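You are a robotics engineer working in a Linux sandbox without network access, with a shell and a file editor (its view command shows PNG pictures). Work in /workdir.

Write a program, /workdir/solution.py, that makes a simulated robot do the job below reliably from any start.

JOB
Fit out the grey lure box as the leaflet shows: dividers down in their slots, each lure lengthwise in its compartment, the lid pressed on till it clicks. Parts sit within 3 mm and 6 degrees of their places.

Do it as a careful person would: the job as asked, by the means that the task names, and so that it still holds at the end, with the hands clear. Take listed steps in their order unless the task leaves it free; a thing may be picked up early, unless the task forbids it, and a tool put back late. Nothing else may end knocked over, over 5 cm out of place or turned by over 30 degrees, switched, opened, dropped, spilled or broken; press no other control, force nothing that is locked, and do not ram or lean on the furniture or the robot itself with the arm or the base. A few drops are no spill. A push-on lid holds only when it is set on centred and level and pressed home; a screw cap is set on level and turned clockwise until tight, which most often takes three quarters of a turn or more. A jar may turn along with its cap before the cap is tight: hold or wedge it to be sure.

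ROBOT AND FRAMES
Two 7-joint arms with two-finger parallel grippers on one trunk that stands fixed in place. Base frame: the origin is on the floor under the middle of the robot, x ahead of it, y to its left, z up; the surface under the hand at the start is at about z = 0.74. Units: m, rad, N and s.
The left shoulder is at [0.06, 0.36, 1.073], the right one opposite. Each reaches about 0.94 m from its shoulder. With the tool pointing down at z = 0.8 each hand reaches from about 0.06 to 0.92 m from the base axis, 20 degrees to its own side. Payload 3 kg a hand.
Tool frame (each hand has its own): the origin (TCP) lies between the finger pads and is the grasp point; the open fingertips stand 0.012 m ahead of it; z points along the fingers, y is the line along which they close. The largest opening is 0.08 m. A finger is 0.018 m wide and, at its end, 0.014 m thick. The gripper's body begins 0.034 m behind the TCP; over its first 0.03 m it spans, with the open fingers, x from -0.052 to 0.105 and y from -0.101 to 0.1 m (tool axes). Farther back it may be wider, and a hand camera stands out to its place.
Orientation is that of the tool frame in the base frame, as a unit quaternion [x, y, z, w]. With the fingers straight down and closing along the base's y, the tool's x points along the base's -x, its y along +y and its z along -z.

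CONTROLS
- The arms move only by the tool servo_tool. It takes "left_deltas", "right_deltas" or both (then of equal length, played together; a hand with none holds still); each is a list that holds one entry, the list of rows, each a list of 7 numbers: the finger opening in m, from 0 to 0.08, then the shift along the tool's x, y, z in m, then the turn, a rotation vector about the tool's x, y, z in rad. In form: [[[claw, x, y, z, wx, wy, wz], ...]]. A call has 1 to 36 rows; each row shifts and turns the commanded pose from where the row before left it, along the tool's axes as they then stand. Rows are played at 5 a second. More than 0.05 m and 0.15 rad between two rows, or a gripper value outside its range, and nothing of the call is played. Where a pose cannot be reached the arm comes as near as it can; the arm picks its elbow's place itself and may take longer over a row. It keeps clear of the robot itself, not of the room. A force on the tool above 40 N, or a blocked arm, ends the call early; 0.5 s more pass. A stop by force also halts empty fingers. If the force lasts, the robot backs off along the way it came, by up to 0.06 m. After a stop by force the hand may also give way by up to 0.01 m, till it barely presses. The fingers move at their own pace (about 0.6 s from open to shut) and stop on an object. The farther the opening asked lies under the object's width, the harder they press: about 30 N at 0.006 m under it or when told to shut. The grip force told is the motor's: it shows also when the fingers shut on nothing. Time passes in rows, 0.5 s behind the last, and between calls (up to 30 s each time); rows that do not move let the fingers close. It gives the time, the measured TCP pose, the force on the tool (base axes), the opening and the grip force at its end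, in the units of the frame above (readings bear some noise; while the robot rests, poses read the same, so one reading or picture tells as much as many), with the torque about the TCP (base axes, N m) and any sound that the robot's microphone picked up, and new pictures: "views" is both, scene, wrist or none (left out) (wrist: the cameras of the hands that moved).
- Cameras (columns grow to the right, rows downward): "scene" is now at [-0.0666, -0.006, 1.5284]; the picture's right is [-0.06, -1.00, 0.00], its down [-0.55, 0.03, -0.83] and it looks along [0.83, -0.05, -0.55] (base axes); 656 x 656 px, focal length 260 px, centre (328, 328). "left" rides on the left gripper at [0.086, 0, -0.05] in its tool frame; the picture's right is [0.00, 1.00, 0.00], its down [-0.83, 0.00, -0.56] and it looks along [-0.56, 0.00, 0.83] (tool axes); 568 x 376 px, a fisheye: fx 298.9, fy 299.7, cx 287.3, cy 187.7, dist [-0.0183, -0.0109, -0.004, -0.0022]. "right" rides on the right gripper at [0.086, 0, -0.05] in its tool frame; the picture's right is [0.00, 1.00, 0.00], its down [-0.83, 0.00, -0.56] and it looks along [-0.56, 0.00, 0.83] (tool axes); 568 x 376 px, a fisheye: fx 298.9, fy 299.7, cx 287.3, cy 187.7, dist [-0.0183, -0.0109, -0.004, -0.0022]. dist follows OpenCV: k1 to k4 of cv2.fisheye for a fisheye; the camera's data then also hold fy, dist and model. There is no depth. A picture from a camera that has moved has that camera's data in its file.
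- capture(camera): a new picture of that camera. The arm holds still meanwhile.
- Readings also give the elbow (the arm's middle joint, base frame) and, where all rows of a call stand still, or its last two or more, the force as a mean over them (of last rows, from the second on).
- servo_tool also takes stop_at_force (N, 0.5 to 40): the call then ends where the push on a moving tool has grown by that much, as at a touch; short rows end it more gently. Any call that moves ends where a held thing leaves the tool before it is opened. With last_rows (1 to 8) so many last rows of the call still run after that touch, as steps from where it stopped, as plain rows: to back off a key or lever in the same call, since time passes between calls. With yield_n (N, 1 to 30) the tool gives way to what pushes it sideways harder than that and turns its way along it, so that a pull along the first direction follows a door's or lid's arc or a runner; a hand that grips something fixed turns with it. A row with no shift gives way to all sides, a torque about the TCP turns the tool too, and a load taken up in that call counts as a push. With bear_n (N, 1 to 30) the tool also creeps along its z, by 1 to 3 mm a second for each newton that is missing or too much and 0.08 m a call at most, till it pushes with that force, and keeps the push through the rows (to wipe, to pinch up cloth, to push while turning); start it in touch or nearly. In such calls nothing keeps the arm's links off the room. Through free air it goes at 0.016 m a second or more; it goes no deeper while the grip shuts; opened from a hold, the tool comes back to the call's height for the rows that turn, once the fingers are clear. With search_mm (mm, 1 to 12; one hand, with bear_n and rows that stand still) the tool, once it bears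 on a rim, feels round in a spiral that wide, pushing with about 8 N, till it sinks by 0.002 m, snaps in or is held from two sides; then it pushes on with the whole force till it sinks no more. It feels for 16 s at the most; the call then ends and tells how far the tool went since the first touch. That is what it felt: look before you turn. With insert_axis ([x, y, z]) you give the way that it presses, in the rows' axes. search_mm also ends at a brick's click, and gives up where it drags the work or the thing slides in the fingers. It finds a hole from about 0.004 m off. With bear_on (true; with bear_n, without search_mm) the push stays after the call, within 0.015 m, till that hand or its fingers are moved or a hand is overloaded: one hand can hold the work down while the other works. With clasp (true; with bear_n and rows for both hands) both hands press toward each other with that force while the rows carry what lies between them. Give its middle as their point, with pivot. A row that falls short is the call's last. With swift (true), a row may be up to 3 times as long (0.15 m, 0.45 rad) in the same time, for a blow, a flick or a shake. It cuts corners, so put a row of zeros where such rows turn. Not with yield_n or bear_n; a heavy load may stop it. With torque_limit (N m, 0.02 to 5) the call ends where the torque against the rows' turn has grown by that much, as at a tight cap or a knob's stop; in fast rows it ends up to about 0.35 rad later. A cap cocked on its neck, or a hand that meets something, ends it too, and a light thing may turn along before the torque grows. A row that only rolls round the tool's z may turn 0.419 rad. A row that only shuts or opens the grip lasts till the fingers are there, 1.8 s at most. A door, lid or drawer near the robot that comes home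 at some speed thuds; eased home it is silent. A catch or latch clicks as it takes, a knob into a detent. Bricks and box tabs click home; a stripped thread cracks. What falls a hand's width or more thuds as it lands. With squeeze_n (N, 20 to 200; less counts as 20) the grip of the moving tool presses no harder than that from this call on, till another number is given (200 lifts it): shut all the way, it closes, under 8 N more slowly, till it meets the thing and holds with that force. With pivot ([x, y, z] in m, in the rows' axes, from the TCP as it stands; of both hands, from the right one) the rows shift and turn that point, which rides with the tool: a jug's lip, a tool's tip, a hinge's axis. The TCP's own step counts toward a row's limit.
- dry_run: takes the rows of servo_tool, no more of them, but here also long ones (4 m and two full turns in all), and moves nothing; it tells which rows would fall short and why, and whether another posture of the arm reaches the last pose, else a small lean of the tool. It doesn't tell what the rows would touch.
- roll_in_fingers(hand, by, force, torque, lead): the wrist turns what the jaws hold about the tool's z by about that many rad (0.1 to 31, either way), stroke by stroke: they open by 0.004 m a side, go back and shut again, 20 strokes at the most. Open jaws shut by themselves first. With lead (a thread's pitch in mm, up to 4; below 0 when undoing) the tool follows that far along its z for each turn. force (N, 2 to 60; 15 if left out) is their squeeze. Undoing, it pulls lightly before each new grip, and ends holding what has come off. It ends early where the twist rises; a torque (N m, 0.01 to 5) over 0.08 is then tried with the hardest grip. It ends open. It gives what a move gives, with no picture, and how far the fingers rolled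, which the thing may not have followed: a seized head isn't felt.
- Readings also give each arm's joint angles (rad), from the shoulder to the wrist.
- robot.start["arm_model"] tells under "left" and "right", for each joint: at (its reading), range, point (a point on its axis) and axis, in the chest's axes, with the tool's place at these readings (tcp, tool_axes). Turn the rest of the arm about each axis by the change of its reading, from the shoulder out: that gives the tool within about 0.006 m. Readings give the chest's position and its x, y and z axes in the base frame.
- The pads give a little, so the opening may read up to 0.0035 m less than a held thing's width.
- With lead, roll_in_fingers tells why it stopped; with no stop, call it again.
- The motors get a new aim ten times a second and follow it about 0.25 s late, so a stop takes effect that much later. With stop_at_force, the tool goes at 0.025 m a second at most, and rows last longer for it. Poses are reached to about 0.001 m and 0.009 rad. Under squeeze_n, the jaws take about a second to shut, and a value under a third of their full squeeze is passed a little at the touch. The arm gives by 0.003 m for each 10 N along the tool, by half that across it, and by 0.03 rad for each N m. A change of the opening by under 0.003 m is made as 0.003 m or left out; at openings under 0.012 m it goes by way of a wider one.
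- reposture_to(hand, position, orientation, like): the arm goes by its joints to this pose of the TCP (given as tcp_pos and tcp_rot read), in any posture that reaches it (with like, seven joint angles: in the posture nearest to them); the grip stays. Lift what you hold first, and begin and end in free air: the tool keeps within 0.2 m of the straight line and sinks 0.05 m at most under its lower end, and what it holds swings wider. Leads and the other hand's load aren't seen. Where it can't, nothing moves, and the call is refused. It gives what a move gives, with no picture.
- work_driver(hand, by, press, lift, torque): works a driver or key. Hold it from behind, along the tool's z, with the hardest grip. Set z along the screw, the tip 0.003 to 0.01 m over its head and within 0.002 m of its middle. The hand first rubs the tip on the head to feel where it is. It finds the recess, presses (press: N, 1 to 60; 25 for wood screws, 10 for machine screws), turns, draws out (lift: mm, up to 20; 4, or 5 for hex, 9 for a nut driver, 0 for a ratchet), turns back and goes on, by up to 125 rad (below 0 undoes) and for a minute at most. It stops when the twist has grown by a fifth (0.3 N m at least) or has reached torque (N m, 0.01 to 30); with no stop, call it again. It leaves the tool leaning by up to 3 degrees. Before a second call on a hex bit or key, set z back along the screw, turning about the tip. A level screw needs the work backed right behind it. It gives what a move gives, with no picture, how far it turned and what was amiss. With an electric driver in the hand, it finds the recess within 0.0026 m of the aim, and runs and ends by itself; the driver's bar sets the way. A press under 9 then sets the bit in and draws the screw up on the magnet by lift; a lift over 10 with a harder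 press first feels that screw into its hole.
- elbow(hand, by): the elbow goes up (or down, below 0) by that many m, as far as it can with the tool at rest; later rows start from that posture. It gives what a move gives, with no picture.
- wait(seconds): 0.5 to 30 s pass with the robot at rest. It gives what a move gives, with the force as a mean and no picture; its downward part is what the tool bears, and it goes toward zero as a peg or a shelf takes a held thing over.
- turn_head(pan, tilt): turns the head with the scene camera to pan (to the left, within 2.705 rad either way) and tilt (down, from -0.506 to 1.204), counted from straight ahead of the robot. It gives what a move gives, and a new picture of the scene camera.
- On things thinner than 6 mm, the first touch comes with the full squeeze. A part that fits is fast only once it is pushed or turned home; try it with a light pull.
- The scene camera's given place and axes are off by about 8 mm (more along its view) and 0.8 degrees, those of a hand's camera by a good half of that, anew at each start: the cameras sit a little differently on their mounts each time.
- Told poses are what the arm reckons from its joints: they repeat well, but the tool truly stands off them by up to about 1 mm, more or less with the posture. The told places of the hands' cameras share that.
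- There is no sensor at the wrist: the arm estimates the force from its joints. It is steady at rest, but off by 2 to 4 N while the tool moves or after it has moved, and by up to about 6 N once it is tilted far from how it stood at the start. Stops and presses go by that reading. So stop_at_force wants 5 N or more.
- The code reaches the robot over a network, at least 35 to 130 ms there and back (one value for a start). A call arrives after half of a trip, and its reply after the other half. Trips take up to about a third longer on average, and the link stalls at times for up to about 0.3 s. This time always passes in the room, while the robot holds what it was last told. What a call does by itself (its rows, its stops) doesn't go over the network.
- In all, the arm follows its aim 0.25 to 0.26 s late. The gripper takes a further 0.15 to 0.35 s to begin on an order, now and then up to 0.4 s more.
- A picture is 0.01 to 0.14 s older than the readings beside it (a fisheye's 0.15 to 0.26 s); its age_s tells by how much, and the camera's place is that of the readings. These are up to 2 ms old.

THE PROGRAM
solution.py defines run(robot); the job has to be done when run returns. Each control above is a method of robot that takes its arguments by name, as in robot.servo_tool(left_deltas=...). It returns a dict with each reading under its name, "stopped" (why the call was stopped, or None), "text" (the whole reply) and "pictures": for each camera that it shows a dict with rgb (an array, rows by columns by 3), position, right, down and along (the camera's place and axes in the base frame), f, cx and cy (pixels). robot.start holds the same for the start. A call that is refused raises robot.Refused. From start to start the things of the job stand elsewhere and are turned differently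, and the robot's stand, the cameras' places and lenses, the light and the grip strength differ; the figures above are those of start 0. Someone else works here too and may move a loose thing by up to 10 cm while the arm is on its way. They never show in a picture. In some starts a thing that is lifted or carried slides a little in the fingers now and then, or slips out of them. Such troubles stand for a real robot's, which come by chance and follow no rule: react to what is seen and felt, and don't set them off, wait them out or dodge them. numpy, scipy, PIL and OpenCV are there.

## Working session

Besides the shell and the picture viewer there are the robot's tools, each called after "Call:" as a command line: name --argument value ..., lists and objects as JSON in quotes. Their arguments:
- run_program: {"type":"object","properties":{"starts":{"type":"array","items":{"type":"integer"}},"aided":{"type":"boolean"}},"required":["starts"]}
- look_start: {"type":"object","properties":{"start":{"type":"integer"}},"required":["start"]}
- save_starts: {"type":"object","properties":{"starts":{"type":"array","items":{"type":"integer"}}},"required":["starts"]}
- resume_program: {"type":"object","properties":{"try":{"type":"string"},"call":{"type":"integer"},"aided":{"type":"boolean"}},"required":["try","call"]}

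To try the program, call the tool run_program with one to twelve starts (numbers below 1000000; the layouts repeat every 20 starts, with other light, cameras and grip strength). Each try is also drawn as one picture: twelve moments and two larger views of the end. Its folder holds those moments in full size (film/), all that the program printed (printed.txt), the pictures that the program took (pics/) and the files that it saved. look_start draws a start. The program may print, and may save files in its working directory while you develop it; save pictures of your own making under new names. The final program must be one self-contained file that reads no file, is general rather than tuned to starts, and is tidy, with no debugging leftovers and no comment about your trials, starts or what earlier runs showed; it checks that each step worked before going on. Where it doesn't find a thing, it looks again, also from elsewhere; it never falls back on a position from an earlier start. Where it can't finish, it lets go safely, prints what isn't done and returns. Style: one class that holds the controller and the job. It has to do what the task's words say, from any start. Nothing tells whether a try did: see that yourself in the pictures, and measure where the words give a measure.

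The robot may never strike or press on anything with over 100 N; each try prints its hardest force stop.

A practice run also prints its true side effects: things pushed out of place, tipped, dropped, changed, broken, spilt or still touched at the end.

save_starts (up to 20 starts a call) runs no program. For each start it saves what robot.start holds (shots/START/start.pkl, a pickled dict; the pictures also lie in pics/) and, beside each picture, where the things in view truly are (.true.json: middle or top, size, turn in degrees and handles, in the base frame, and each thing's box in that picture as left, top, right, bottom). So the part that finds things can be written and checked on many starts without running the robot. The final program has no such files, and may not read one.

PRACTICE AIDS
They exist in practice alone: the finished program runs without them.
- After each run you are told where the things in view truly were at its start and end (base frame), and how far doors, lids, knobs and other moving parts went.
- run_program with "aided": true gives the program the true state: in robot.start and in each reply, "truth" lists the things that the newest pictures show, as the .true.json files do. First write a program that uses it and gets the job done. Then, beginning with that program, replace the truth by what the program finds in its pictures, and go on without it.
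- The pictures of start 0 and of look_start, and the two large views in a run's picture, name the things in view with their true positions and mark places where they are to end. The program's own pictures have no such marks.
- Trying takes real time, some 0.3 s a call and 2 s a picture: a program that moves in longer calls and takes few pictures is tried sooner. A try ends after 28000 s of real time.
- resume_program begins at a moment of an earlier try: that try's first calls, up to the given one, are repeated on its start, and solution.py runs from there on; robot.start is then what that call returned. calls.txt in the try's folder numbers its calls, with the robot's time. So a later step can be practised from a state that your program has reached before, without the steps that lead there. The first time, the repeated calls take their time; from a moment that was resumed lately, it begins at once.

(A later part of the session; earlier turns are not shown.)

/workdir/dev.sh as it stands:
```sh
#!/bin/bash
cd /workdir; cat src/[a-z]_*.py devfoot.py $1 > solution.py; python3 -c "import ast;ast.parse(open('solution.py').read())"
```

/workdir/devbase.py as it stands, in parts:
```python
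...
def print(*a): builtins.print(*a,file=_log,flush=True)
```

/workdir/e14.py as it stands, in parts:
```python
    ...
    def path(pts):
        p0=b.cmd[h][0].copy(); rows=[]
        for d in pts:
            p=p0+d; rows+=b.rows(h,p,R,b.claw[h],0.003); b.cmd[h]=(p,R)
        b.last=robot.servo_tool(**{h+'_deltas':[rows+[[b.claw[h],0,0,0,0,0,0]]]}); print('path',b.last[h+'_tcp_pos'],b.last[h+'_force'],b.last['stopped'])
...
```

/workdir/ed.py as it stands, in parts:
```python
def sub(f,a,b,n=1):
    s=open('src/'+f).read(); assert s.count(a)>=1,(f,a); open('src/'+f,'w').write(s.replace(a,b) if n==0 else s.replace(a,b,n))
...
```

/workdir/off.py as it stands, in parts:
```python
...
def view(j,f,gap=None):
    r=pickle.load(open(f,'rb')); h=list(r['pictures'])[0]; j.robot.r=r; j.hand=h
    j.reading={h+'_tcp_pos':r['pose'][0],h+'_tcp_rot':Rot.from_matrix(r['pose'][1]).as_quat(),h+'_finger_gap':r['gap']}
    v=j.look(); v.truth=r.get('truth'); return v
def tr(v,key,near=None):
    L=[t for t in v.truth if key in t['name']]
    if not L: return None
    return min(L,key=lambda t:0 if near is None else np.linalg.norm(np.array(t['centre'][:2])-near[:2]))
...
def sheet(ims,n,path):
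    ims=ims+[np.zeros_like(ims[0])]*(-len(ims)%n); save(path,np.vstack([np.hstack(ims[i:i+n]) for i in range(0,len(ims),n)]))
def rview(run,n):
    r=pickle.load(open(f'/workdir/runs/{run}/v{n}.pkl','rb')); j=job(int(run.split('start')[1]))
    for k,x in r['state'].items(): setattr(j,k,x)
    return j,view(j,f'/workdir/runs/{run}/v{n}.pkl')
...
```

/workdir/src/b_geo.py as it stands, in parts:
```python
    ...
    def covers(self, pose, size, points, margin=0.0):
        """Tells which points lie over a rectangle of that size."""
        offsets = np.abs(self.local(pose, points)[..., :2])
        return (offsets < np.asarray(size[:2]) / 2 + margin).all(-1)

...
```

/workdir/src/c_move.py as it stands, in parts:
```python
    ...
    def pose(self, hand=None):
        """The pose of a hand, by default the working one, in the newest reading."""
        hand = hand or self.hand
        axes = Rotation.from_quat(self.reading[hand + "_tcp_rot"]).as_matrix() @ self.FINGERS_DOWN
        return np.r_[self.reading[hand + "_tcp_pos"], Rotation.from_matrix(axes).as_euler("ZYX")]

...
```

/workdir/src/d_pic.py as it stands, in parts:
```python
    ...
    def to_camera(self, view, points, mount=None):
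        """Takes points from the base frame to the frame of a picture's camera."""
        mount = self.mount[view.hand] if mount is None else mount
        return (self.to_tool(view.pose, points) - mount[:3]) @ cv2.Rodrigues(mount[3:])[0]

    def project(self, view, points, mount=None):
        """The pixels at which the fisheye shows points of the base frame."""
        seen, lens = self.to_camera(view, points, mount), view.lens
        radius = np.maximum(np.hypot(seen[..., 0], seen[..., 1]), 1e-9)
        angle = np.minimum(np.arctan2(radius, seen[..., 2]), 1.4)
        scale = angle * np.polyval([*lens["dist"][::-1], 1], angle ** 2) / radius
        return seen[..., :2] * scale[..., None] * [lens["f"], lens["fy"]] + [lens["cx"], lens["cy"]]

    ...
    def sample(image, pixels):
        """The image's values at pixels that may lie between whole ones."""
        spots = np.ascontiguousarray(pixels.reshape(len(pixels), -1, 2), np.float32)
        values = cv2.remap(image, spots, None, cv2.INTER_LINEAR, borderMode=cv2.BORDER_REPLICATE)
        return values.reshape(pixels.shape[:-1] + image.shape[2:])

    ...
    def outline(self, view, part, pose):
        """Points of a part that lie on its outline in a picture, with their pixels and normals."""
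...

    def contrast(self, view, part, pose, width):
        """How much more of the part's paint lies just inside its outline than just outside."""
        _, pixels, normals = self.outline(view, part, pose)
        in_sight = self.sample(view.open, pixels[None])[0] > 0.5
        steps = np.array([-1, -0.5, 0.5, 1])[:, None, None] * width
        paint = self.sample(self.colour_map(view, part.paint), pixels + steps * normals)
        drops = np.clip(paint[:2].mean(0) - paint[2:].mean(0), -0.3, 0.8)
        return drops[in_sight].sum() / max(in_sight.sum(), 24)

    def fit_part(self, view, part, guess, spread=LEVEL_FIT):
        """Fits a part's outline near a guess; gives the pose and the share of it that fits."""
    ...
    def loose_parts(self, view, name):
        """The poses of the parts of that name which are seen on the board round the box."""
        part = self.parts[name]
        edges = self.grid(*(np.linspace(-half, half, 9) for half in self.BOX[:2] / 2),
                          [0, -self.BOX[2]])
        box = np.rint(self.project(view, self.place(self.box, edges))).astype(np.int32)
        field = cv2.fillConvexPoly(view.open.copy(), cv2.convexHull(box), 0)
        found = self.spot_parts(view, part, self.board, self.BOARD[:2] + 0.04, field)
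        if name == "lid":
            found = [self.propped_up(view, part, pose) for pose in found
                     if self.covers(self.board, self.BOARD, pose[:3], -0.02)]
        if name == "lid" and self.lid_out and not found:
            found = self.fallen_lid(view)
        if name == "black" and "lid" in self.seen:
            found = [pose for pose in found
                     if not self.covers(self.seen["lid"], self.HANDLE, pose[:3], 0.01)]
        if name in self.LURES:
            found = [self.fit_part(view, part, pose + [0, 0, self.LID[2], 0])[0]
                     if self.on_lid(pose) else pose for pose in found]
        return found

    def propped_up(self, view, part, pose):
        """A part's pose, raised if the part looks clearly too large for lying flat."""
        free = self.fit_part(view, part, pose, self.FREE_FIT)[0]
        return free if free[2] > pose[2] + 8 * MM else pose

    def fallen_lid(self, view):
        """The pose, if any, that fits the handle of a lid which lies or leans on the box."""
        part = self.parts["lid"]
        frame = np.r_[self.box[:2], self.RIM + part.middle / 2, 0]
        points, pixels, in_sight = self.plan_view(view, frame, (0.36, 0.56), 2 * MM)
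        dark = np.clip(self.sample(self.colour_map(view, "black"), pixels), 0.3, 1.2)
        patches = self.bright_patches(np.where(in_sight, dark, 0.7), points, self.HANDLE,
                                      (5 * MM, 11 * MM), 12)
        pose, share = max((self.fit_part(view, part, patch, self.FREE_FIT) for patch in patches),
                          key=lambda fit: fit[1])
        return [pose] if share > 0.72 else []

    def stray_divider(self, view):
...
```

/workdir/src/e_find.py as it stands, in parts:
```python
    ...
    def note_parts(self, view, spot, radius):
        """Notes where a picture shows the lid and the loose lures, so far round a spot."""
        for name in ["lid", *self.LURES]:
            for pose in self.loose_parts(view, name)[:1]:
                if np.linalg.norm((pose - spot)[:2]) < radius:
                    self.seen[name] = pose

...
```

View /workdir/v/o.png

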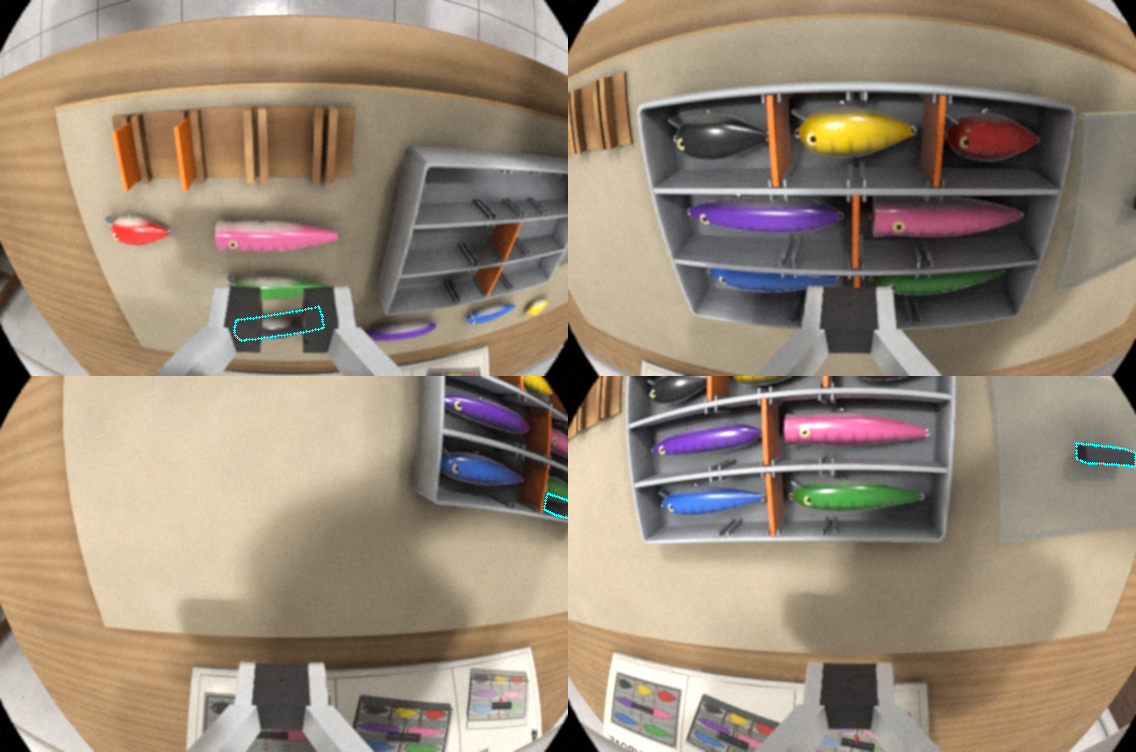

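```bash
cd /workdir && cat ed.py && python3 - <<'E'
from ed import *
sub('src/d_pic.py','''    def contrast(self, view, part, pose, width):''','''    def shows_whole(self, view, part, pose):
        """Tells whether neither a finger nor the picture's edge hides much of a part."""
        return self.sample(view.open, self.outline(view, part, pose)[1][None]).mean() > 0.75

    def contrast(self, view, part, pose, width):''')
sub('src/d_pic.py','''            found = [self.propped_up(view, part, pose) for pose in found
                     if self.covers(self.board, self.BOARD, pose[:3], -0.02)]
''','''            found = [self.propped_up(view, part, pose) for pose in found
                     if self.covers(self.board, self.BOARD, pose[:3], -0.02)
                     and self.shows_whole(view, part, pose)]
''')
sub('src/d_pic.py','''        pose, share = max((self.fit_part(view, part, patch, self.FREE_FIT) for patch in patches),
                          key=lambda fit: fit[1])
        return [pose] if share > 0.72 else []
''','''        fits = sorted((self.fit_part(view, part, patch, self.FREE_FIT) for patch in patches),
                      key=lambda fit: -fit[1])
        return [pose for pose, share in fits
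                if share > 0.72 and self.shows_whole(view, part, pose)][:1]
''')
sub('src/e_find.py','''                if np.linalg.norm((pose - spot)[:2]) < radius:
''','''                if (np.linalg.norm((pose - spot)[:2]) < radius
                        and self.shows_whole(view, self.parts[name], pose)):
''')
E
cat > t50.py <<'E'
from off import *
from multiprocessing import Pool
import os,random,collections
cv2.setNumThreads(1)
def one(a):
    run,n=a
    try: j,v=rview(run,n)
    except Exception as e: return []
    if not v.truth or j.board is None or v.pose[2]<0.85: return []
    out=[]
    for name in ['black','lid']:
        key={'lid':'clear'}.get(name,name); t=tr(v,key)
        part=j.parts[name]
        F=[f for f in j.loose_parts(v,name)[:1] if j.shows_whole(v,part,f)]
        loose=t is not None and not j.covers(j.box,j.BOX,np.array(t['centre']),0.0) and t['foot_top_z'][0]<0.757
        if loose:
            c=np.array(t['centre']); px=j.project(v,c[None]+[[0,0.04,0],[0,-0.04,0],[0.04,0,0],[-0.04,0,0]]); near=np.linalg.norm(j.to_camera(v,c))<0.45 and (j.sample(v.open,px[None])>0.5).all()
        if F:
            ok=t is not None and np.linalg.norm(F[0][:2]-t['centre'][:2])<0.02
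            out.append((name,'hit' if ok else 'FALSE',run,n,round(j.fit_part(v,part,F[0])[1],2),round(float(j.contrast(v,part,F[0],4)),2)))
        elif loose and near: out.append((name,'MISS',run,n))
    return out
A=[]
for d in sorted(glob.glob('runs/0[456]*_start*')):
    if int(d[5:8])<41 or int(d[5:8]) in range(43,49): continue
    ns=sorted(int(os.path.basename(f)[1:-4]) for f in glob.glob(d+'/v*.pkl'))
    if len(ns)<60: continue
    A+=[(d[5:],n) for n in ns]
with Pool() as P: R=sum(P.map(one,A,8),[])
C=collections.Counter(r[:2] for r in R)
print(len(A),{n:[C[n,k] for k in('hit','MISS','FALSE')] for n in sorted({r[0] for r in R})})
print([(r[0],r[1][0],r[2],*r[3:]) for r in R if r[1]!='hit'][:40])
E
timeout 560 python3 t50.py
```

```text
def sub(f,a,b,n=1):
    s=open('src/'+f).read(); assert s.count(a)>=1,(f,a); open('src/'+f,'w').write(s.replace(a,b) if n==0 else s.replace(a,b,n))
def block(f,a,b,new):
    s=open('src/'+f).read(); i=s.index(a); k=s.index(b,i+1) if b else len(s); open('src/'+f,'w').write(s[:i]+new+s[k:])Traceback (most recent call last):
  File "<stdin>", line 2, in <module>
  File "/workdir/ed.py", line 2, in sub
    s=open('src/'+f).read(); assert s.count(a)>=1,(f,a); open('src/'+f,'w').write(s.replace(a,b) if n==0 else s.replace(a,b,n))
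      ~~~~^^^^^^^^^^
FileNotFoundError: [Errno 2] No such file or directory: 'src/src/d_pic.py'
multiprocessing.pool.RemoteTraceback: 
"""
Traceback (most recent call last):
  File "/workdir/t50.py", line 14, in one
    F=[f for f in j.loose_parts(v,name)[:1] if j.shows_whole(v,part,f)]
                                               ^^^^^^^^^^^^^
AttributeError: 'LureBoxJob' object has no attribute 'shows_whole'
"""

The above exception was the direct cause of the following exception:

Traceback (most recent call last):
  File "/workdir/t50.py", line 29, in <module>
    with Pool() as P: R=sum(P.map(one,A,8),[])
                            ~~~~~^^^^^^^^^
AttributeError: 'LureBoxJob' object has no attribute 'shows_whole'
```

```bash
cd /workdir && python3 - <<'E'
from ed import *
sub('d_pic.py','''    def contrast(self, view, part, pose, width):''','''    def shows_whole(self, view, part, pose):
        """Tells whether neither a finger nor the picture's edge hides much of a part."""
        return self.sample(view.open, self.outline(view, part, pose)[1][None]).mean() > 0.75

    def contrast(self, view, part, pose, width):''')
sub('d_pic.py','''            found = [self.propped_up(view, part, pose) for pose in found
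                     if self.covers(self.board, self.BOARD, pose[:3], -0.02)]
''','''            found = [self.propped_up(view, part, pose) for pose in found
                     if self.covers(self.board, self.BOARD, pose[:3], -0.02)
                     and self.shows_whole(view, part, pose)]
''')
sub('d_pic.py','''        pose, share = max((self.fit_part(view, part, patch, self.FREE_FIT) for patch in patches),
                          key=lambda fit: fit[1])
        return [pose] if share > 0.72 else []
''','''        fits = sorted((self.fit_part(view, part, patch, self.FREE_FIT) for patch in patches),
                      key=lambda fit: -fit[1])
        return [pose for pose, share in fits
                if share > 0.72 and self.shows_whole(view, part, pose)][:1]
''')
sub('e_find.py','''                if np.linalg.norm((pose - spot)[:2]) < radius:
''','''                if (np.linalg.norm((pose - spot)[:2]) < radius
                        and self.shows_whole(view, self.parts[name], pose)):
''')
E
timeout 570 python3 t50.py
```

```text
3978 {'black': [272, 5, 87], 'lid': [606, 1, 0]}
[('black', 'F', '041_start2', 115, np.float64(0.55), 0.53), ('black', 'F', '042_start17', 54, np.float64(0.4), 0.42), ('black', 'F', '042_start17', 58, np.float64(0.45), 0.43), ('black', 'F', '042_start17', 153, np.float64(0.55), 0.49), ('black', 'M', '042_start8', 40), ('black', 'F', '042_start8', 92, np.float64(0.53), 0.61), ('black', 'F', '042_start8', 102, np.float64(0.55), 0.59), ('black', 'F', '042_start8', 112, np.float64(0.49), 0.56), ('black', 'F', '042_start8', 122, np.float64(0.52), 0.53), ('black', 'F', '042_start8', 133, np.float64(0.61), 0.63), ('black', 'F', '042_start8', 144, np.float64(0.56), 0.56), ('black', 'F', '042_start8', 155, np.float64(0.55), 0.59), ('black',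 'F', '042_start8', 166, np.float64(0.63), 0.61), ('black', 'F', '042_start8', 177, np.float64(0.55), 0.57), ('black', 'F', '042_start8', 188, np.float64(0.54), 0.51), ('black', 'F', '042_start8', 199, np.float64(0.55), 0.55), ('black', 'F', '042_start8', 209, np.float64(0.52), 0.54), ('black', 'F', '042_start8', 219, np.float64(0.55), 0.54), ('black', 'F', '042_start8', 229, np.float64(0.54), 0.56), ('black', 'F', '042_start8', 239, np.float64(0.5), 0.5), ('black', 'M', '042_start9', 16), ('black', 'M', '042_start9', 17), ('black', 'F', '049_start11', 85, np.float64(0.43), 0.51), ('black', 'F', '049_start19', 83, np.float64(0.62), 0.51), ('black', 'M', '049_start8', 26), ('black', 'F', '053_start101', 11, np.float64(0.82), 0.5), ('black', 'F', '053_start103', 83, np.float64(0.48), 0.53), ('black', 'F', '054_start111', 108, np.float64(0.48), 0.51), ('black', 'F', '054_start111', 112, np.float64(0.51), 0.51), ('black', 'F', '054_start111', 117, np.float64(0.45), 0.52), ('black', 'F', '054_start111', 120, np.float64(0.46), 0.52), ('black', 'F', '054_start111', 130, np.float64(0.48), 0.47), ('black', 'F', '054_start111', 149, np.float64(0.49), 0.48), ('black', 'F', '054_start111', 153, np.float64(0.42), 0.5), ('black', 'F', '054_start111', 166, np.float64(0.5), 0.53), ('black', 'F', '054_start111', 183, np.float64(0.44), 0.47), ('black', 'F', '054_start111', 188, np.float64(0.48), 0.53), ('black', 'F', '054_start111', 206, np.float64(0.53), 0.52), ('black', 'F', '054_start111', 222, np.float64(0.46), 0.49), ('black', 'F', '054_start111', 227, np.float64(0.44), 0.52)]
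```

```bash
cd /workdir && diff -r src_ctx9 src; cat > t51.py <<'E'
from off import *
ims=[]
for run,n in [('053_start101',11),('053_start103',83),('049_start19',83),('042_start17',54)]:
    j,v=rview(run,n); part=j.parts['black']
    f=j.loose_parts(v,'black')[0]
    print(run,n,f*[1000,1000,1000,57],'true',tr(v,'black') and tr(v,'black')['centre'],'lid seen',j.seen.get('lid'),'lid now',j.loose_parts(v,'lid'))
    im=np.clip(v.rgb,0,255).astype(np.uint8).copy()
    for p in j.outline(v,part,f)[1]: cv2.circle(im,(int(p[0]),int(p[1])),1,(0,255,255),-1)
    ims.append(im)
sheet(ims,2,'v/o.png')
E
python3 t51.py
```

```text
diff -r src_ctx9/d_pic.py src/d_pic.py
293a294,297
>     def shows_whole(self, view, part, pose):
>         """Tells whether neither a finger nor the picture's edge hides much of a part."""
>         return self.sample(view.open, self.outline(view, part, pose)[1][None]).mean() > 0.75
> 
350c354,355
<                      if self.covers(self.board, self.BOARD, pose[:3], -0.02)]
---
>                      if self.covers(self.board, self.BOARD, pose[:3], -0.02)
>                      and self.shows_whole(view, part, pose)]
374,376c379,382
<         pose, share = max((self.fit_part(view, part, patch, self.FREE_FIT) for patch in patches),
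<                           key=lambda fit: fit[1])
<         return [pose] if share > 0.72 else []
---
>         fits = sorted((self.fit_part(view, part, patch, self.FREE_FIT) for patch in patches),
>                       key=lambda fit: -fit[1])
>         return [pose for pose, share in fits
>                 if share > 0.72 and self.shows_whole(view, part, pose)][:1]
diff -r src_ctx9/e_find.py src/e_find.py
53c53,54
<                 if np.linalg.norm((pose - spot)[:2]) < radius:
---
>                 if (np.linalg.norm((pose - spot)[:2]) < radius
>                         and self.shows_whole(view, self.parts[name], pose)):
053_start101 11 [746.09  92.5  763.   254.12] true [0.735, -0.045, 0.763] lid seen [ 0.61  0.5   0.77 -1.34] lid now []
053_start103 83 [ 570.67 -194.07  763.     52.6 ] true [0.531, -0.07, 0.767] lid seen [0.58 0.25 0.77 1.57] lid now []
049_start19 83 [465.47 -85.33 763.    52.56] true [0.429, 0.029, 0.767] lid seen [0.42 0.39 0.77 1.63] lid now []
042_start17 54 [ 644.59  147.67  763.   -103.27] true [0.635, -0.095, 0.763] lid seen [0.5  0.38 0.77 4.48] lid now []
```

View /workdir/v/o.png

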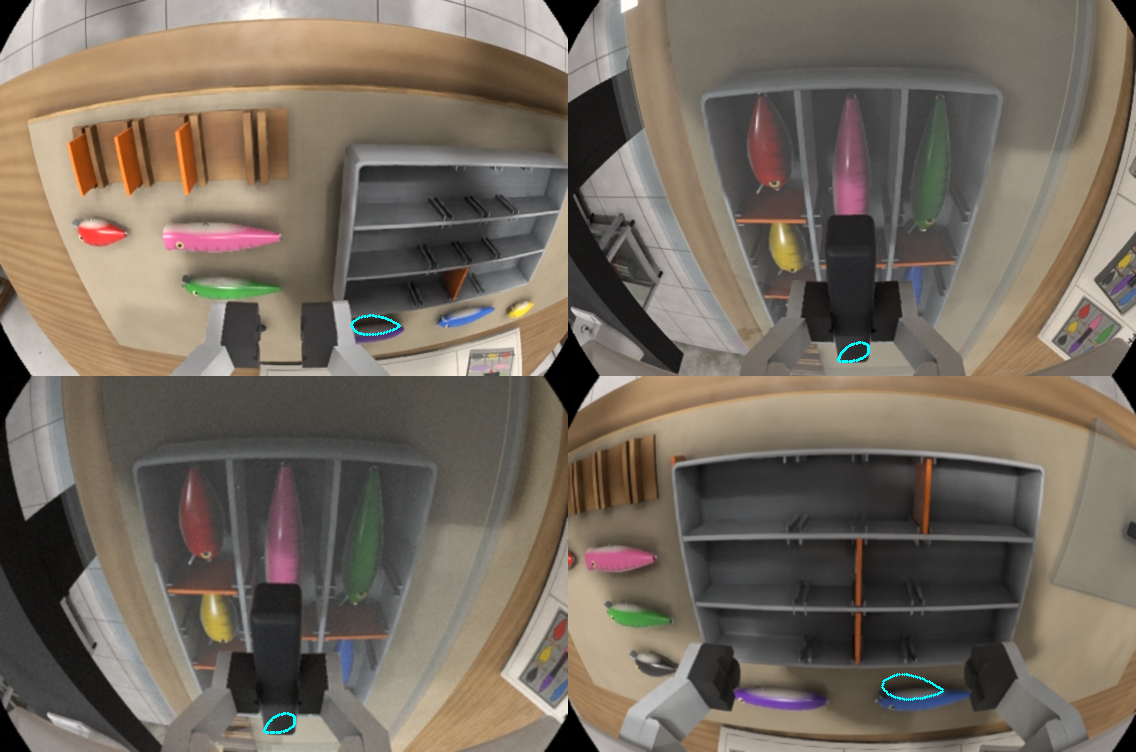

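```bash
cd /workdir && ./dev.sh && echo built
```

```text
built
```

Call:
run_program --starts '[120,121,122,123,124,125,126,127,128,129,130,131]' --aided true

```text
start 120: the program ran to its end; ended at 475 s after 358 calls; force stops 0; side effects: none; picture: runs/061_start120/film.png
truly, at the start (base frame, m): orange divider middle [0.558, -0.215, 0.771], turned -90.0 degrees; orange divider middle [0.558, -0.257, 0.771], turned -90.0 degrees; orange divider middle [0.558, -0.299, 0.771], turned -90.0 degrees; orange divider middle [0.558, -0.341, 0.771], turned -90.0 degrees; green minnow lure middle [0.68, -0.245, 0.762], turned -76.0 degrees; blue minnow lure middle [0.755, 0.01, 0.762], turned -76.0 degrees; pink popper lure middle [0.625, -0.245, 0.763], turned -88.0 degrees; purple pencil lure middle [0.755, -0.12, 0.762], turned -76.0 degrees; red crankbait lure middle [0.625, -0.355, 0.763], turned -81.0 degrees; yellow crankbait lure middle [0.775, 0.12, 0.763], turned -81.0 degrees; black crankbait lure middle [0.735, -0.245, 0.763], turned -81.0 degrees; clear lid middle [0.625, 0.223, 0.767], turned 61.0 degrees; grey lure box middle [0.625, -0.05, 0.771], turned -90.0 degrees; lure packing board middle [0.67, -0.05, 0.753], turned -90.0 degrees; lure box leaflet middle [0.963, -0.071, 0.873], turned -95.0 degrees
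truly, at the end (base frame, m): orange divider middle [0.67, -0.049, 0.772], turned -90.0 degrees; orange divider middle [0.626, -0.05, 0.772], turned -90.0 degrees; orange divider middle [0.581, -0.015, 0.772], turned -90.0 degrees; orange divider middle [0.582, -0.085, 0.772], turned -90.0 degrees; green minnow lure middle [0.67, 0.002, 0.766], turned -74.0 degrees; blue minnow lure middle [0.67, -0.103, 0.766], turned -74.0 degrees; pink popper lure middle [0.625, 0.003, 0.767], turned -88.0 degrees; purple pencil lure middle [0.625, -0.103, 0.766], turned -73.0 degrees; red crankbait lure middle [0.581, 0.02, 0.767], turned -80.0 degrees; yellow crankbait lure middle [0.582, -0.05, 0.767], turned -78.0 degrees; black crankbait lure middle [0.581, -0.121, 0.767], turned -81.0 degrees; clear lid middle [0.625, -0.05, 0.794], turned 90.0 degrees
The box is fitted out.

start 121: the program ran to its end; ended at 507 s after 376 calls; force stops 0; side effects: none; picture: runs/061_start121/film.png
truly, at the start (base frame, m): orange divider middle [0.558, -0.015, 0.771], turned -90.0 degrees; orange divider middle [0.558, -0.057, 0.771], turned -90.0 degrees; orange divider middle [0.558, -0.099, 0.771], turned -90.0 degrees; orange divider middle [0.558, -0.141, 0.771], turned -90.0 degrees; green minnow lure middle [0.68, -0.045, 0.762], turned -75.0 degrees; blue minnow lure middle [0.755, 0.21, 0.762], turned -75.0 degrees; pink popper lure middle [0.625, -0.045, 0.763], turned -88.0 degrees; purple pencil lure middle [0.755, 0.08, 0.762], turned -74.0 degrees; red crankbait lure middle [0.625, -0.155, 0.763], turned -80.0 degrees; yellow crankbait lure middle [0.775, 0.32, 0.763], turned -80.0 degrees; black crankbait lure middle [0.735, -0.045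, 0.763], turned -80.0 degrees; clear lid middle [0.605, 0.495, 0.767], turned 104.0 degrees; grey lure box middle [0.625, 0.15, 0.771], turned -90.0 degrees; lure packing board middle [0.67, 0.15, 0.753], turned -90.0 degrees
truly, at the end (base frame, m): orange divider middle [0.669, 0.151, 0.772], turned -90.0 degrees; orange divider middle [0.625, 0.151, 0.772], turned -90.0 degrees; orange divider middle [0.58, 0.187, 0.772], turned -90.0 degrees; orange divider middle [0.58, 0.116, 0.772], turned -90.0 degrees; green minnow lure middle [0.669, 0.203, 0.766], turned -76.0 degrees; blue minnow lure middle [0.669, 0.099, 0.766], turned -76.0 degrees; pink popper lure middle [0.626, 0.204, 0.767], turned -89.0 degrees; purple pencil lure middle [0.625, 0.099, 0.766], turned -76.0 degrees; red crankbait lure middle [0.581, 0.222, 0.767], turned -81.0 degrees; yellow crankbait lure middle [0.582, 0.152, 0.767], turned -81.0 degrees; black crankbait lure middle [0.58, 0.08, 0.767], turned -80.0 degrees; clear lid middle [0.625, 0.151, 0.794], turned 90.0 degrees
Trouble: the divider slid in the fingers
The box is fitted out.

start 122: the program ran to its end; ended at 457 s after 338 calls; force stops 0; side effects: none; picture: runs/061_start122/film.png
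truly, at the start (base frame, m): orange divider middle [0.408, -0.165, 0.771], turned -90.0 degrees; orange divider middle [0.408, -0.207, 0.771], turned -90.0 degrees; orange divider middle [0.408, -0.249, 0.771], turned -90.0 degrees; orange divider middle [0.408, -0.291, 0.771], turned -90.0 degrees; green minnow lure middle [0.53, -0.195, 0.762], turned -75.0 degrees; blue minnow lure middle [0.605, 0.06, 0.762], turned -75.0 degrees; pink popper lure middle [0.475, -0.195, 0.763], turned -88.0 degrees; purple pencil lure middle [0.605, -0.07, 0.762], turned -75.0 degrees; red crankbait lure middle [0.475, -0.305, 0.763], turned -81.0 degrees; yellow crankbait lure middle [0.625, 0.17, 0.763], turned -81.0 degrees; black crankbait lure middle [0.585, -0.195, 0.763], turned -81.0 degrees; clear lid middle [0.466, 0.24, 0.767], turned -14.0 degrees; lure box leaflet middle [0.819, 0.021, 0.873], turned -88.0 degrees; lure packing board middle [0.52, 0.0, 0.753], turned -90.0 degrees; grey lure box middle [0.475, 0.0, 0.771], turned -90.0 degrees
truly, at the end (base frame, m): orange divider middle [0.519, 0.0, 0.772], turned -90.0 degrees; orange divider middle [0.475, 0.0, 0.772], turned -90.0 degrees; orange divider middle [0.431, 0.035, 0.772], turned -90.0 degrees; orange divider middle [0.431, -0.035, 0.772], turned -90.0 degrees; green minnow lure middle [0.52, 0.053, 0.766], turned -74.0 degrees; blue minnow lure middle [0.519, -0.053, 0.766], turned -74.0 degrees; pink popper lure middle [0.475, 0.052, 0.767], turned -89.0 degrees; purple pencil lure middle [0.476, -0.053, 0.766], turned -73.0 degrees; red crankbait lure middle [0.431, 0.072, 0.767], turned -79.0 degrees; yellow crankbait lure middle [0.431, 0.0, 0.767], turned -78.0 degrees; black crankbait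 lure middle [0.43, -0.07, 0.767], turned -82.0 degrees; clear lid middle [0.475, 0.0, 0.794], turned -90.0 degrees
The box is fitted out.

start 123: the program ran to its end; ended at 583 s after 417 calls; force stops 0; side effects: none; picture: runs/061_start123/film.png
truly, at the start (base frame, m): orange divider middle [0.508, -0.165, 0.771], turned -90.0 degrees; orange divider middle [0.508, -0.207, 0.771], turned -90.0 degrees; orange divider middle [0.508, -0.249, 0.771], turned -90.0 degrees; orange divider middle [0.508, -0.291, 0.771], turned -90.0 degrees; green minnow lure middle [0.63, -0.195, 0.762], turned -76.0 degrees; blue minnow lure middle [0.705, 0.06, 0.762], turned -76.0 degrees; pink popper lure middle [0.575, -0.195, 0.763], turned -88.0 degrees; purple pencil lure middle [0.705, -0.07, 0.762], turned -76.0 degrees; red crankbait lure middle [0.575, -0.305, 0.763], turned -81.0 degrees; yellow crankbait lure middle [0.725, 0.17, 0.763], turned -81.0 degrees; black crankbait lure middle [0.685, -0.195, 0.763], turned -81.0 degrees; clear lid middle [0.58, 0.252, 0.767], turned -90.0 degrees; grey lure box middle [0.575, 0.0, 0.771], turned -90.0 degrees; lure packing board middle [0.62, 0.0, 0.753], turned -90.0 degrees
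truly, at the end (base frame, m): orange divider middle [0.646, 0.0, 0.772], turned -90.0 degrees; orange divider middle [0.602, 0.0, 0.772], turned -90.0 degrees; orange divider middle [0.558, 0.035, 0.772], turned -90.0 degrees; orange divider middle [0.558, -0.035, 0.772], turned -90.0 degrees; green minnow lure middle [0.645, 0.054, 0.766], turned -84.0 degrees; blue minnow lure middle [0.645, -0.052, 0.766], turned -84.0 degrees; pink popper lure middle [0.602, 0.052, 0.767], turned -90.0 degrees; purple pencil lure middle [0.602, -0.053, 0.766], turned 96.0 degrees; red crankbait lure middle [0.558, 0.069, 0.767], turned -87.0 degrees; yellow crankbait lure middle [0.557, 0.0, 0.767], turned -85.0 degrees; black crankbait lure middle [0.558, -0.071, 0.767], turned -87.0 degrees; clear lid middle [0.602, 0.0, 0.794], turned -90.0 degrees
Trouble: the red left the fingers
Trouble: the lid left the fingers
Trouble: the lid left the fingers
The box is fitted out.

start 124: the program ran to its end; ended at 445 s after 334 calls; force stops 0; side effects: none; picture: runs/061_start124/film.png
truly, at the start (base frame, m): orange divider middle [0.508, -0.215, 0.771], turned -90.0 degrees; orange divider middle [0.508, -0.257, 0.771], turned -90.0 degrees; orange divider middle [0.508, -0.299, 0.771], turned -90.0 degrees; orange divider middle [0.508, -0.341, 0.771], turned -90.0 degrees; green minnow lure middle [0.63, -0.245, 0.762], turned -75.0 degrees; blue minnow lure middle [0.705, 0.01, 0.762], turned -75.0 degrees; pink popper lure middle [0.575, -0.245, 0.763], turned -88.0 degrees; purple pencil lure middle [0.705, -0.12, 0.762], turned -74.0 degrees; red crankbait lure middle [0.575, -0.355, 0.763], turned -80.0 degrees; yellow crankbait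 lure middle [0.725, 0.12, 0.763], turned -80.0 degrees; black crankbait lure middle [0.685, -0.245, 0.763], turned -80.0 degrees; clear lid middle [0.557, 0.187, 0.767], turned 91.0 degrees; grey lure box middle [0.575, -0.05, 0.771], turned -90.0 degrees; lure packing board middle [0.62, -0.05, 0.753], turned -90.0 degrees
truly, at the end (base frame, m): orange divider middle [0.618, -0.049, 0.772], turned -90.0 degrees; orange divider middle [0.575, -0.049, 0.772], turned -90.0 degrees; orange divider middle [0.531, -0.014, 0.772], turned -90.0 degrees; orange divider middle [0.53, -0.083, 0.772], turned -90.0 degrees; green minnow lure middle [0.62, 0.003, 0.766], turned -74.0 degrees; blue minnow lure middle [0.618, -0.103, 0.766], turned -74.0 degrees; pink popper lure middle [0.576, 0.003, 0.767], turned -90.0 degrees; purple pencil lure middle [0.575, -0.104, 0.766], turned -74.0 degrees; red crankbait lure middle [0.53, 0.022, 0.767], turned -79.0 degrees; yellow crankbait lure middle [0.531, -0.05, 0.767], turned -79.0 degrees; black crankbait lure middle [0.53, -0.12, 0.767], turned -82.0 degrees; clear lid middle [0.575, -0.049, 0.794], turned 90.0 degrees
The box is fitted out.

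start 125: the program ran to its end; ended at 408 s after 323 calls; force stops 0; side effects: none; picture: runs/061_start125/film.png
truly, at the start (base frame, m): orange divider middle [0.408, -0.015, 0.771], turned -90.0 degrees; orange divider middle [0.408, -0.057, 0.771], turned -90.0 degrees; orange divider middle [0.408, -0.099, 0.771], turned -90.0 degrees; orange divider middle [0.408, -0.141, 0.771], turned -90.0 degrees; green minnow lure middle [0.53, -0.045, 0.762], turned -73.0 degrees; blue minnow lure middle [0.605, 0.21, 0.762], turned -73.0 degrees; pink popper lure middle [0.475, -0.045, 0.763], turned -88.0 degrees; purple pencil lure middle [0.605, 0.08, 0.762], turned -73.0 degrees; red crankbait lure middle [0.475, -0.155, 0.763], turned -79.0 degrees; yellow crankbait lure middle [0.625, 0.32, 0.763], turned -79.0 degrees; black crankbait lure middle [0.585, -0.045, 0.763], turned -79.0 degrees; clear lid middle [0.435, 0.463, 0.767], turned 114.0 degrees; grey lure box middle [0.475, 0.15, 0.771], turned -90.0 degrees; lure packing board middle [0.52, 0.15, 0.753], turned -90.0 degrees; lure box leaflet middle [0.8, 0.119, 0.873], turned -85.0 degrees
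truly, at the end (base frame, m): orange divider middle [0.518, 0.149, 0.772], turned -90.0 degrees; orange divider middle [0.474, 0.149, 0.772], turned -90.0 degrees; orange divider middle [0.43, 0.185, 0.772], turned -90.0 degrees; orange divider middle [0.43, 0.115, 0.772], turned -90.0 degrees; green minnow lure middle [0.519, 0.203, 0.766], turned -74.0 degrees; blue minnow lure middle [0.518, 0.097, 0.766], turned -74.0 degrees; pink popper lure middle [0.475, 0.202, 0.767], turned -89.0 degrees; purple pencil lure middle [0.475, 0.097, 0.766], turned -73.0 degrees; red crankbait lure middle [0.43, 0.219, 0.767], turned -81.0 degrees; yellow crankbait lure middle [0.43, 0.149, 0.767], turned -79.0 degrees; black crankbait lure middle [0.43, 0.079, 0.767], turned -81.0 degrees; clear lid middle [0.474, 0.15, 0.794], turned 90.0 degrees; grey lure box middle [0.474, 0.15, 0.771], turned -90.0 degrees
The box is fitted out.

start 126: the program ran to its end; ended at 489 s after 353 calls; force stops 0; side effects: none; picture: runs/061_start126/film.png
truly, at the start (base frame, m): orange divider middle [0.408, -0.165, 0.771], turned -90.0 degrees; orange divider middle [0.408, -0.207, 0.771], turned -90.0 degrees; orange divider middle [0.408, -0.249, 0.771], turned -90.0 degrees; orange divider middle [0.408, -0.291, 0.771], turned -90.0 degrees; green minnow lure middle [0.53, -0.195, 0.762], turned -76.0 degrees; blue minnow lure middle [0.605, 0.06, 0.762], turned -76.0 degrees; pink popper lure middle [0.475, -0.195, 0.763], turned -88.0 degrees; purple pencil lure middle [0.605, -0.07, 0.762], turned -76.0 degrees; red crankbait lure middle [0.475, -0.305, 0.763], turned -81.0 degrees; yellow crankbait lure middle [0.625, 0.17, 0.763], turned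 -81.0 degrees; black crankbait lure middle [0.585, -0.195, 0.763], turned -81.0 degrees; clear lid middle [0.48, 0.252, 0.767], turned -90.0 degrees; lure box leaflet middle [0.795, 0.017, 0.873], turned -88.0 degrees; lure packing board middle [0.52, 0.0, 0.753], turned -90.0 degrees; grey lure box middle [0.475, 0.0, 0.771], turned -90.0 degrees
truly, at the end (base frame, m): orange divider middle [0.516, 0.001, 0.772], turned -90.0 degrees; orange divider middle [0.472, 0.001, 0.772], turned -90.0 degrees; orange divider middle [0.428, 0.036, 0.772], turned -90.0 degrees; orange divider middle [0.428, -0.034, 0.772], turned -90.0 degrees; green minnow lure middle [0.517, 0.054, 0.766], turned -72.0 degrees; blue minnow lure middle [0.516, -0.053, 0.766], turned -72.0 degrees; pink popper lure middle [0.472, 0.053, 0.767], turned -89.0 degrees; purple pencil lure middle [0.473, -0.053, 0.766], turned 108.0 degrees; red crankbait lure middle [0.429, 0.071, 0.767], turned -78.0 degrees; yellow crankbait lure middle [0.429, 0.001, 0.767], turned -78.0 degrees; black crankbait lure middle [0.429, -0.069, 0.767], turned -80.0 degrees; clear lid middle [0.473, 0.001, 0.794], turned -90.0 degrees
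Trouble: the lid slid in the fingers
Trouble: the lid does not show where it was last seen
The box is fitted out.

start 127: the program ran to its end; ended at 449 s after 333 calls; force stops 0; side effects: none; picture: runs/061_start127/film.png
truly, at the start (base frame, m): orange divider middle [0.458, -0.065, 0.771], turned -90.0 degrees; orange divider middle [0.458, -0.107, 0.771], turned -90.0 degrees; orange divider middle [0.458, -0.149, 0.771], turned -90.0 degrees; orange divider middle [0.458, -0.191, 0.771], turned -90.0 degrees; green minnow lure middle [0.58, -0.095, 0.762], turned -76.0 degrees; blue minnow lure middle [0.655, 0.16, 0.762], turned -76.0 degrees; pink popper lure middle [0.525, -0.095, 0.763], turned -88.0 degrees; purple pencil lure middle [0.655, 0.03, 0.762], turned -76.0 degrees; red crankbait lure middle [0.525, -0.205, 0.763], turned -81.0 degrees; yellow crankbait lure middle [0.675, 0.27, 0.763], turned -81.0 degrees; black crankbait lure middle [0.635, -0.095, 0.763], turned -81.0 degrees; clear lid middle [0.53, 0.352, 0.767], turned -90.0 degrees; grey lure box middle [0.525, 0.1, 0.771], turned -90.0 degrees; lure packing board middle [0.57, 0.1, 0.753], turned -90.0 degrees; lure box leaflet middle [0.857, 0.045, 0.873], turned -85.0 degrees
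truly, at the end (base frame, m): orange divider middle [0.569, 0.1, 0.772], turned -90.0 degrees; orange divider middle [0.525, 0.1, 0.772], turned -90.0 degrees; orange divider middle [0.481, 0.136, 0.772], turned -90.0 degrees; orange divider middle [0.481, 0.065, 0.772], turned -90.0 degrees; green minnow lure middle [0.57, 0.152, 0.766], turned -75.0 degrees; blue minnow lure middle [0.569, 0.047, 0.766], turned -75.0 degrees; pink popper lure middle [0.524, 0.153, 0.767], turned -89.0 degrees; purple pencil lure middle [0.525, 0.047, 0.766], turned -74.0 degrees; red crankbait lure middle [0.48, 0.171, 0.767], turned -79.0 degrees; yellow crankbait lure middle [0.48, 0.101, 0.767], turned -80.0 degrees; black crankbait lure middle [0.481, 0.03, 0.767], turned -81.0 degrees; clear lid middle [0.525, 0.101, 0.794], turned -90.0 degrees
The box is fitted out.

start 128: the program ran to its end; ended at 448 s after 332 calls; force stops 0; side effects: none; picture: runs/061_start128/film.png
truly, at the start (base frame, m): orange divider middle [0.508, -0.065, 0.771], turned -90.0 degrees; orange divider middle [0.508, -0.107, 0.771], turned -90.0 degrees; orange divider middle [0.508, -0.149, 0.771], turned -90.0 degrees; orange divider middle [0.508, -0.191, 0.771], turned -90.0 degrees; green minnow lure middle [0.63, -0.095, 0.762], turned -77.0 degrees; blue minnow lure middle [0.705, 0.16, 0.762], turned -77.0 degrees; pink popper lure middle [0.575, -0.095, 0.763], turned -88.0 degrees; purple pencil lure middle [0.705, 0.03, 0.762], turned -77.0 degrees; red crankbait lure middle [0.575, -0.205, 0.763], turned -82.0 degrees; yellow crankbait lure middle [0.725, 0.27, 0.763], turned -82.0 degrees; black crankbait lure middle [0.685, -0.095, 0.763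], turned -82.0 degrees; clear lid middle [0.588, 0.378, 0.767], turned -99.0 degrees; grey lure box middle [0.575, 0.1, 0.771], turned -90.0 degrees; lure packing board middle [0.62, 0.1, 0.753], turned -90.0 degrees
truly, at the end (base frame, m): orange divider middle [0.619, 0.102, 0.772], turned -90.0 degrees; orange divider middle [0.574, 0.102, 0.772], turned -90.0 degrees; orange divider middle [0.53, 0.138, 0.772], turned -90.0 degrees; orange divider middle [0.53, 0.067, 0.772], turned -91.0 degrees; green minnow lure middle [0.619, 0.155, 0.766], turned -74.0 degrees; blue minnow lure middle [0.618, 0.048, 0.766], turned -73.0 degrees; pink popper lure middle [0.574, 0.154, 0.767], turned -89.0 degrees; purple pencil lure middle [0.575, 0.049, 0.766], turned -74.0 degrees; red crankbait lure middle [0.53, 0.172, 0.767], turned -80.0 degrees; yellow crankbait lure middle [0.53, 0.102, 0.767], turned -80.0 degrees; black crankbait lure middle [0.53, 0.032, 0.767], turned -81.0 degrees; clear lid middle [0.574, 0.102, 0.794], turned -90.0 degrees
The box is fitted out.

start 129: the program ran to its end; ended at 444 s after 325 calls; force stops 0; side effects: none; picture: runs/061_start129/film.png
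truly, at the start (base frame, m): orange divider middle [0.408, -0.165, 0.771], turned -90.0 degrees; orange divider middle [0.408, -0.207, 0.771], turned -90.0 degrees; orange divider middle [0.408, -0.249, 0.771], turned -90.0 degrees; orange divider middle [0.408, -0.291, 0.771], turned -90.0 degrees; green minnow lure middle [0.53, -0.195, 0.762], turned -75.0 degrees; blue minnow lure middle [0.605, 0.06, 0.762], turned -75.0 degrees; pink popper lure middle [0.475, -0.195, 0.763], turned -88.0 degrees; purple pencil lure middle [0.605, -0.07, 0.762], turned -74.0 degrees; red crankbait lure middle [0.475, -0.305, 0.763], turned -80.0 degrees; yellow crankbait lure middle [0.625, 0.17, 0.763], turned -80.0 degrees; black crankbait lure middle [0.585, -0.195, 0.763], turned -80.0 degrees; clear lid middle [0.455, 0.266, 0.767], turned 58.0 degrees; grey lure box middle [0.475, 0.0, 0.771], turned -90.0 degrees; lure packing board middle [0.52, 0.0, 0.753], turned -90.0 degrees; lure box leaflet middle [0.809, 0.055, 0.873], turned -97.0 degrees
truly, at the end (base frame, m): orange divider middle [0.52, -0.001, 0.772], turned -90.0 degrees; orange divider middle [0.476, -0.001, 0.772], turned -90.0 degrees; orange divider middle [0.431, 0.034, 0.772], turned -90.0 degrees; orange divider middle [0.431, -0.036, 0.772], turned -90.0 degrees; green minnow lure middle [0.52, 0.051, 0.766], turned -74.0 degrees; blue minnow lure middle [0.52, -0.053, 0.766], turned -73.0 degrees; pink popper lure middle [0.476, 0.051, 0.767], turned -89.0 degrees; purple pencil lure middle [0.476, -0.054, 0.766], turned -73.0 degrees; red crankbait lure middle [0.431, 0.069, 0.767], turned -79.0 degrees; yellow crankbait lure middle [0.431, -0.002, 0.767], turned -78.0 degrees; black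 crankbait lure middle [0.432, -0.072, 0.767], turned -81.0 degrees; clear lid middle [0.476, -0.001, 0.794], turned 90.0 degrees
The box is fitted out.

start 130: the program ran to its end; ended at 430 s after 324 calls; force stops 0; side effects: none; picture: runs/061_start130/film.png
truly, at the start (base frame, m): orange divider middle [0.358, -0.065, 0.771], turned -90.0 degrees; orange divider middle [0.358, -0.107, 0.771], turned -90.0 degrees; orange divider middle [0.358, -0.149, 0.771], turned -90.0 degrees; orange divider middle [0.358, -0.191, 0.771], turned -90.0 degrees; green minnow lure middle [0.48, -0.095, 0.762], turned -75.0 degrees; blue minnow lure middle [0.555, 0.16, 0.762], turned -75.0 degrees; pink popper lure middle [0.425, -0.095, 0.763], turned -88.0 degrees; purple pencil lure middle [0.555, 0.03, 0.762], turned -74.0 degrees; red crankbait lure middle [0.425, -0.205, 0.763], turned -80.0 degrees; yellow crankbait lure middle [0.575, 0.27, 0.763], turned -80.0 degrees; black crankbait lure middle [0.535, -0.095, 0.763], turned -80.0 degrees; clear lid middle [0.406, 0.331, 0.767], turned 171.0 degrees; lure box leaflet middle [0.744, 0.047, 0.873], turned -92.0 degrees; lure packing board middle [0.47, 0.1, 0.753], turned -90.0 degrees; grey lure box middle [0.425, 0.1, 0.771], turned -90.0 degrees
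truly, at the end (base frame, m): orange divider middle [0.469, 0.1, 0.772], turned -90.0 degrees; orange divider middle [0.424, 0.1, 0.772], turned -90.0 degrees; orange divider middle [0.381, 0.136, 0.772], turned -90.0 degrees; orange divider middle [0.381, 0.065, 0.772], turned -90.0 degrees; green minnow lure middle [0.47, 0.153, 0.766], turned -76.0 degrees; blue minnow lure middle [0.47, 0.048, 0.766], turned -76.0 degrees; pink popper lure middle [0.426, 0.153, 0.767], turned -90.0 degrees; purple pencil lure middle [0.425, 0.046, 0.766], turned -76.0 degrees; red crankbait lure middle [0.381, 0.17, 0.767], turned -81.0 degrees; yellow crankbait lure middle [0.381, 0.099, 0.767], turned -81.0 degrees; black crankbait lure middle [0.382, 0.029, 0.767], turned -83.0 degrees; clear lid middle [0.425, 0.1, 0.794], turned 90.0 degrees
Trouble: the red does not show where it was last seen
The box is fitted out.

start 131: the program ran to its end; ended at 444 s after 334 calls; force stops 0; side effects: none; picture: runs/061_start131/film.png
truly, at the start (base frame, m): orange divider middle [0.558, -0.065, 0.771], turned -90.0 degrees; orange divider middle [0.558, -0.107, 0.771], turned -90.0 degrees; orange divider middle [0.558, -0.149, 0.771], turned -90.0 degrees; orange divider middle [0.558, -0.191, 0.771], turned -90.0 degrees; green minnow lure middle [0.68, -0.095, 0.762], turned -71.0 degrees; blue minnow lure middle [0.755, 0.16, 0.762], turned -71.0 degrees; pink popper lure middle [0.625, -0.095, 0.763], turned -87.0 degrees; purple pencil lure middle [0.755, 0.03, 0.762], turned -70.0 degrees; red crankbait lure middle [0.625, -0.205, 0.763], turned -78.0 degrees; yellow crankbait lure middle [0.775, 0.27, 0.763], turned -78.0 degrees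; black crankbait lure middle [0.735, -0.095, 0.763], turned -78.0 degrees; clear lid middle [0.555, 0.401, 0.765], turned -86.0 degrees; grey lure box middle [0.625, 0.1, 0.771], turned -90.0 degrees; lure packing board middle [0.67, 0.1, 0.753], turned -90.0 degrees
truly, at the end (base frame, m): orange divider middle [0.67, 0.101, 0.772], turned -90.0 degrees; orange divider middle [0.627, 0.101, 0.772], turned -90.0 degrees; orange divider middle [0.582, 0.136, 0.772], turned -90.0 degrees; orange divider middle [0.582, 0.066, 0.772], turned -90.0 degrees; green minnow lure middle [0.671, 0.153, 0.766], turned -76.0 degrees; blue minnow lure middle [0.67, 0.049, 0.766], turned -76.0 degrees; pink popper lure middle [0.627, 0.153, 0.767], turned -89.0 degrees; purple pencil lure middle [0.626, 0.047, 0.766], turned -75.0 degrees; red crankbait lure middle [0.582, 0.171, 0.767], turned -82.0 degrees; yellow crankbait lure middle [0.582, 0.1, 0.767], turned -81.0 degrees; black crankbait lure middle [0.581, 0.03, 0.767], turned -84.0 degrees; clear lid middle [0.626, 0.101, 0.794], turned -90.0 degrees
The box is fitted out.
```

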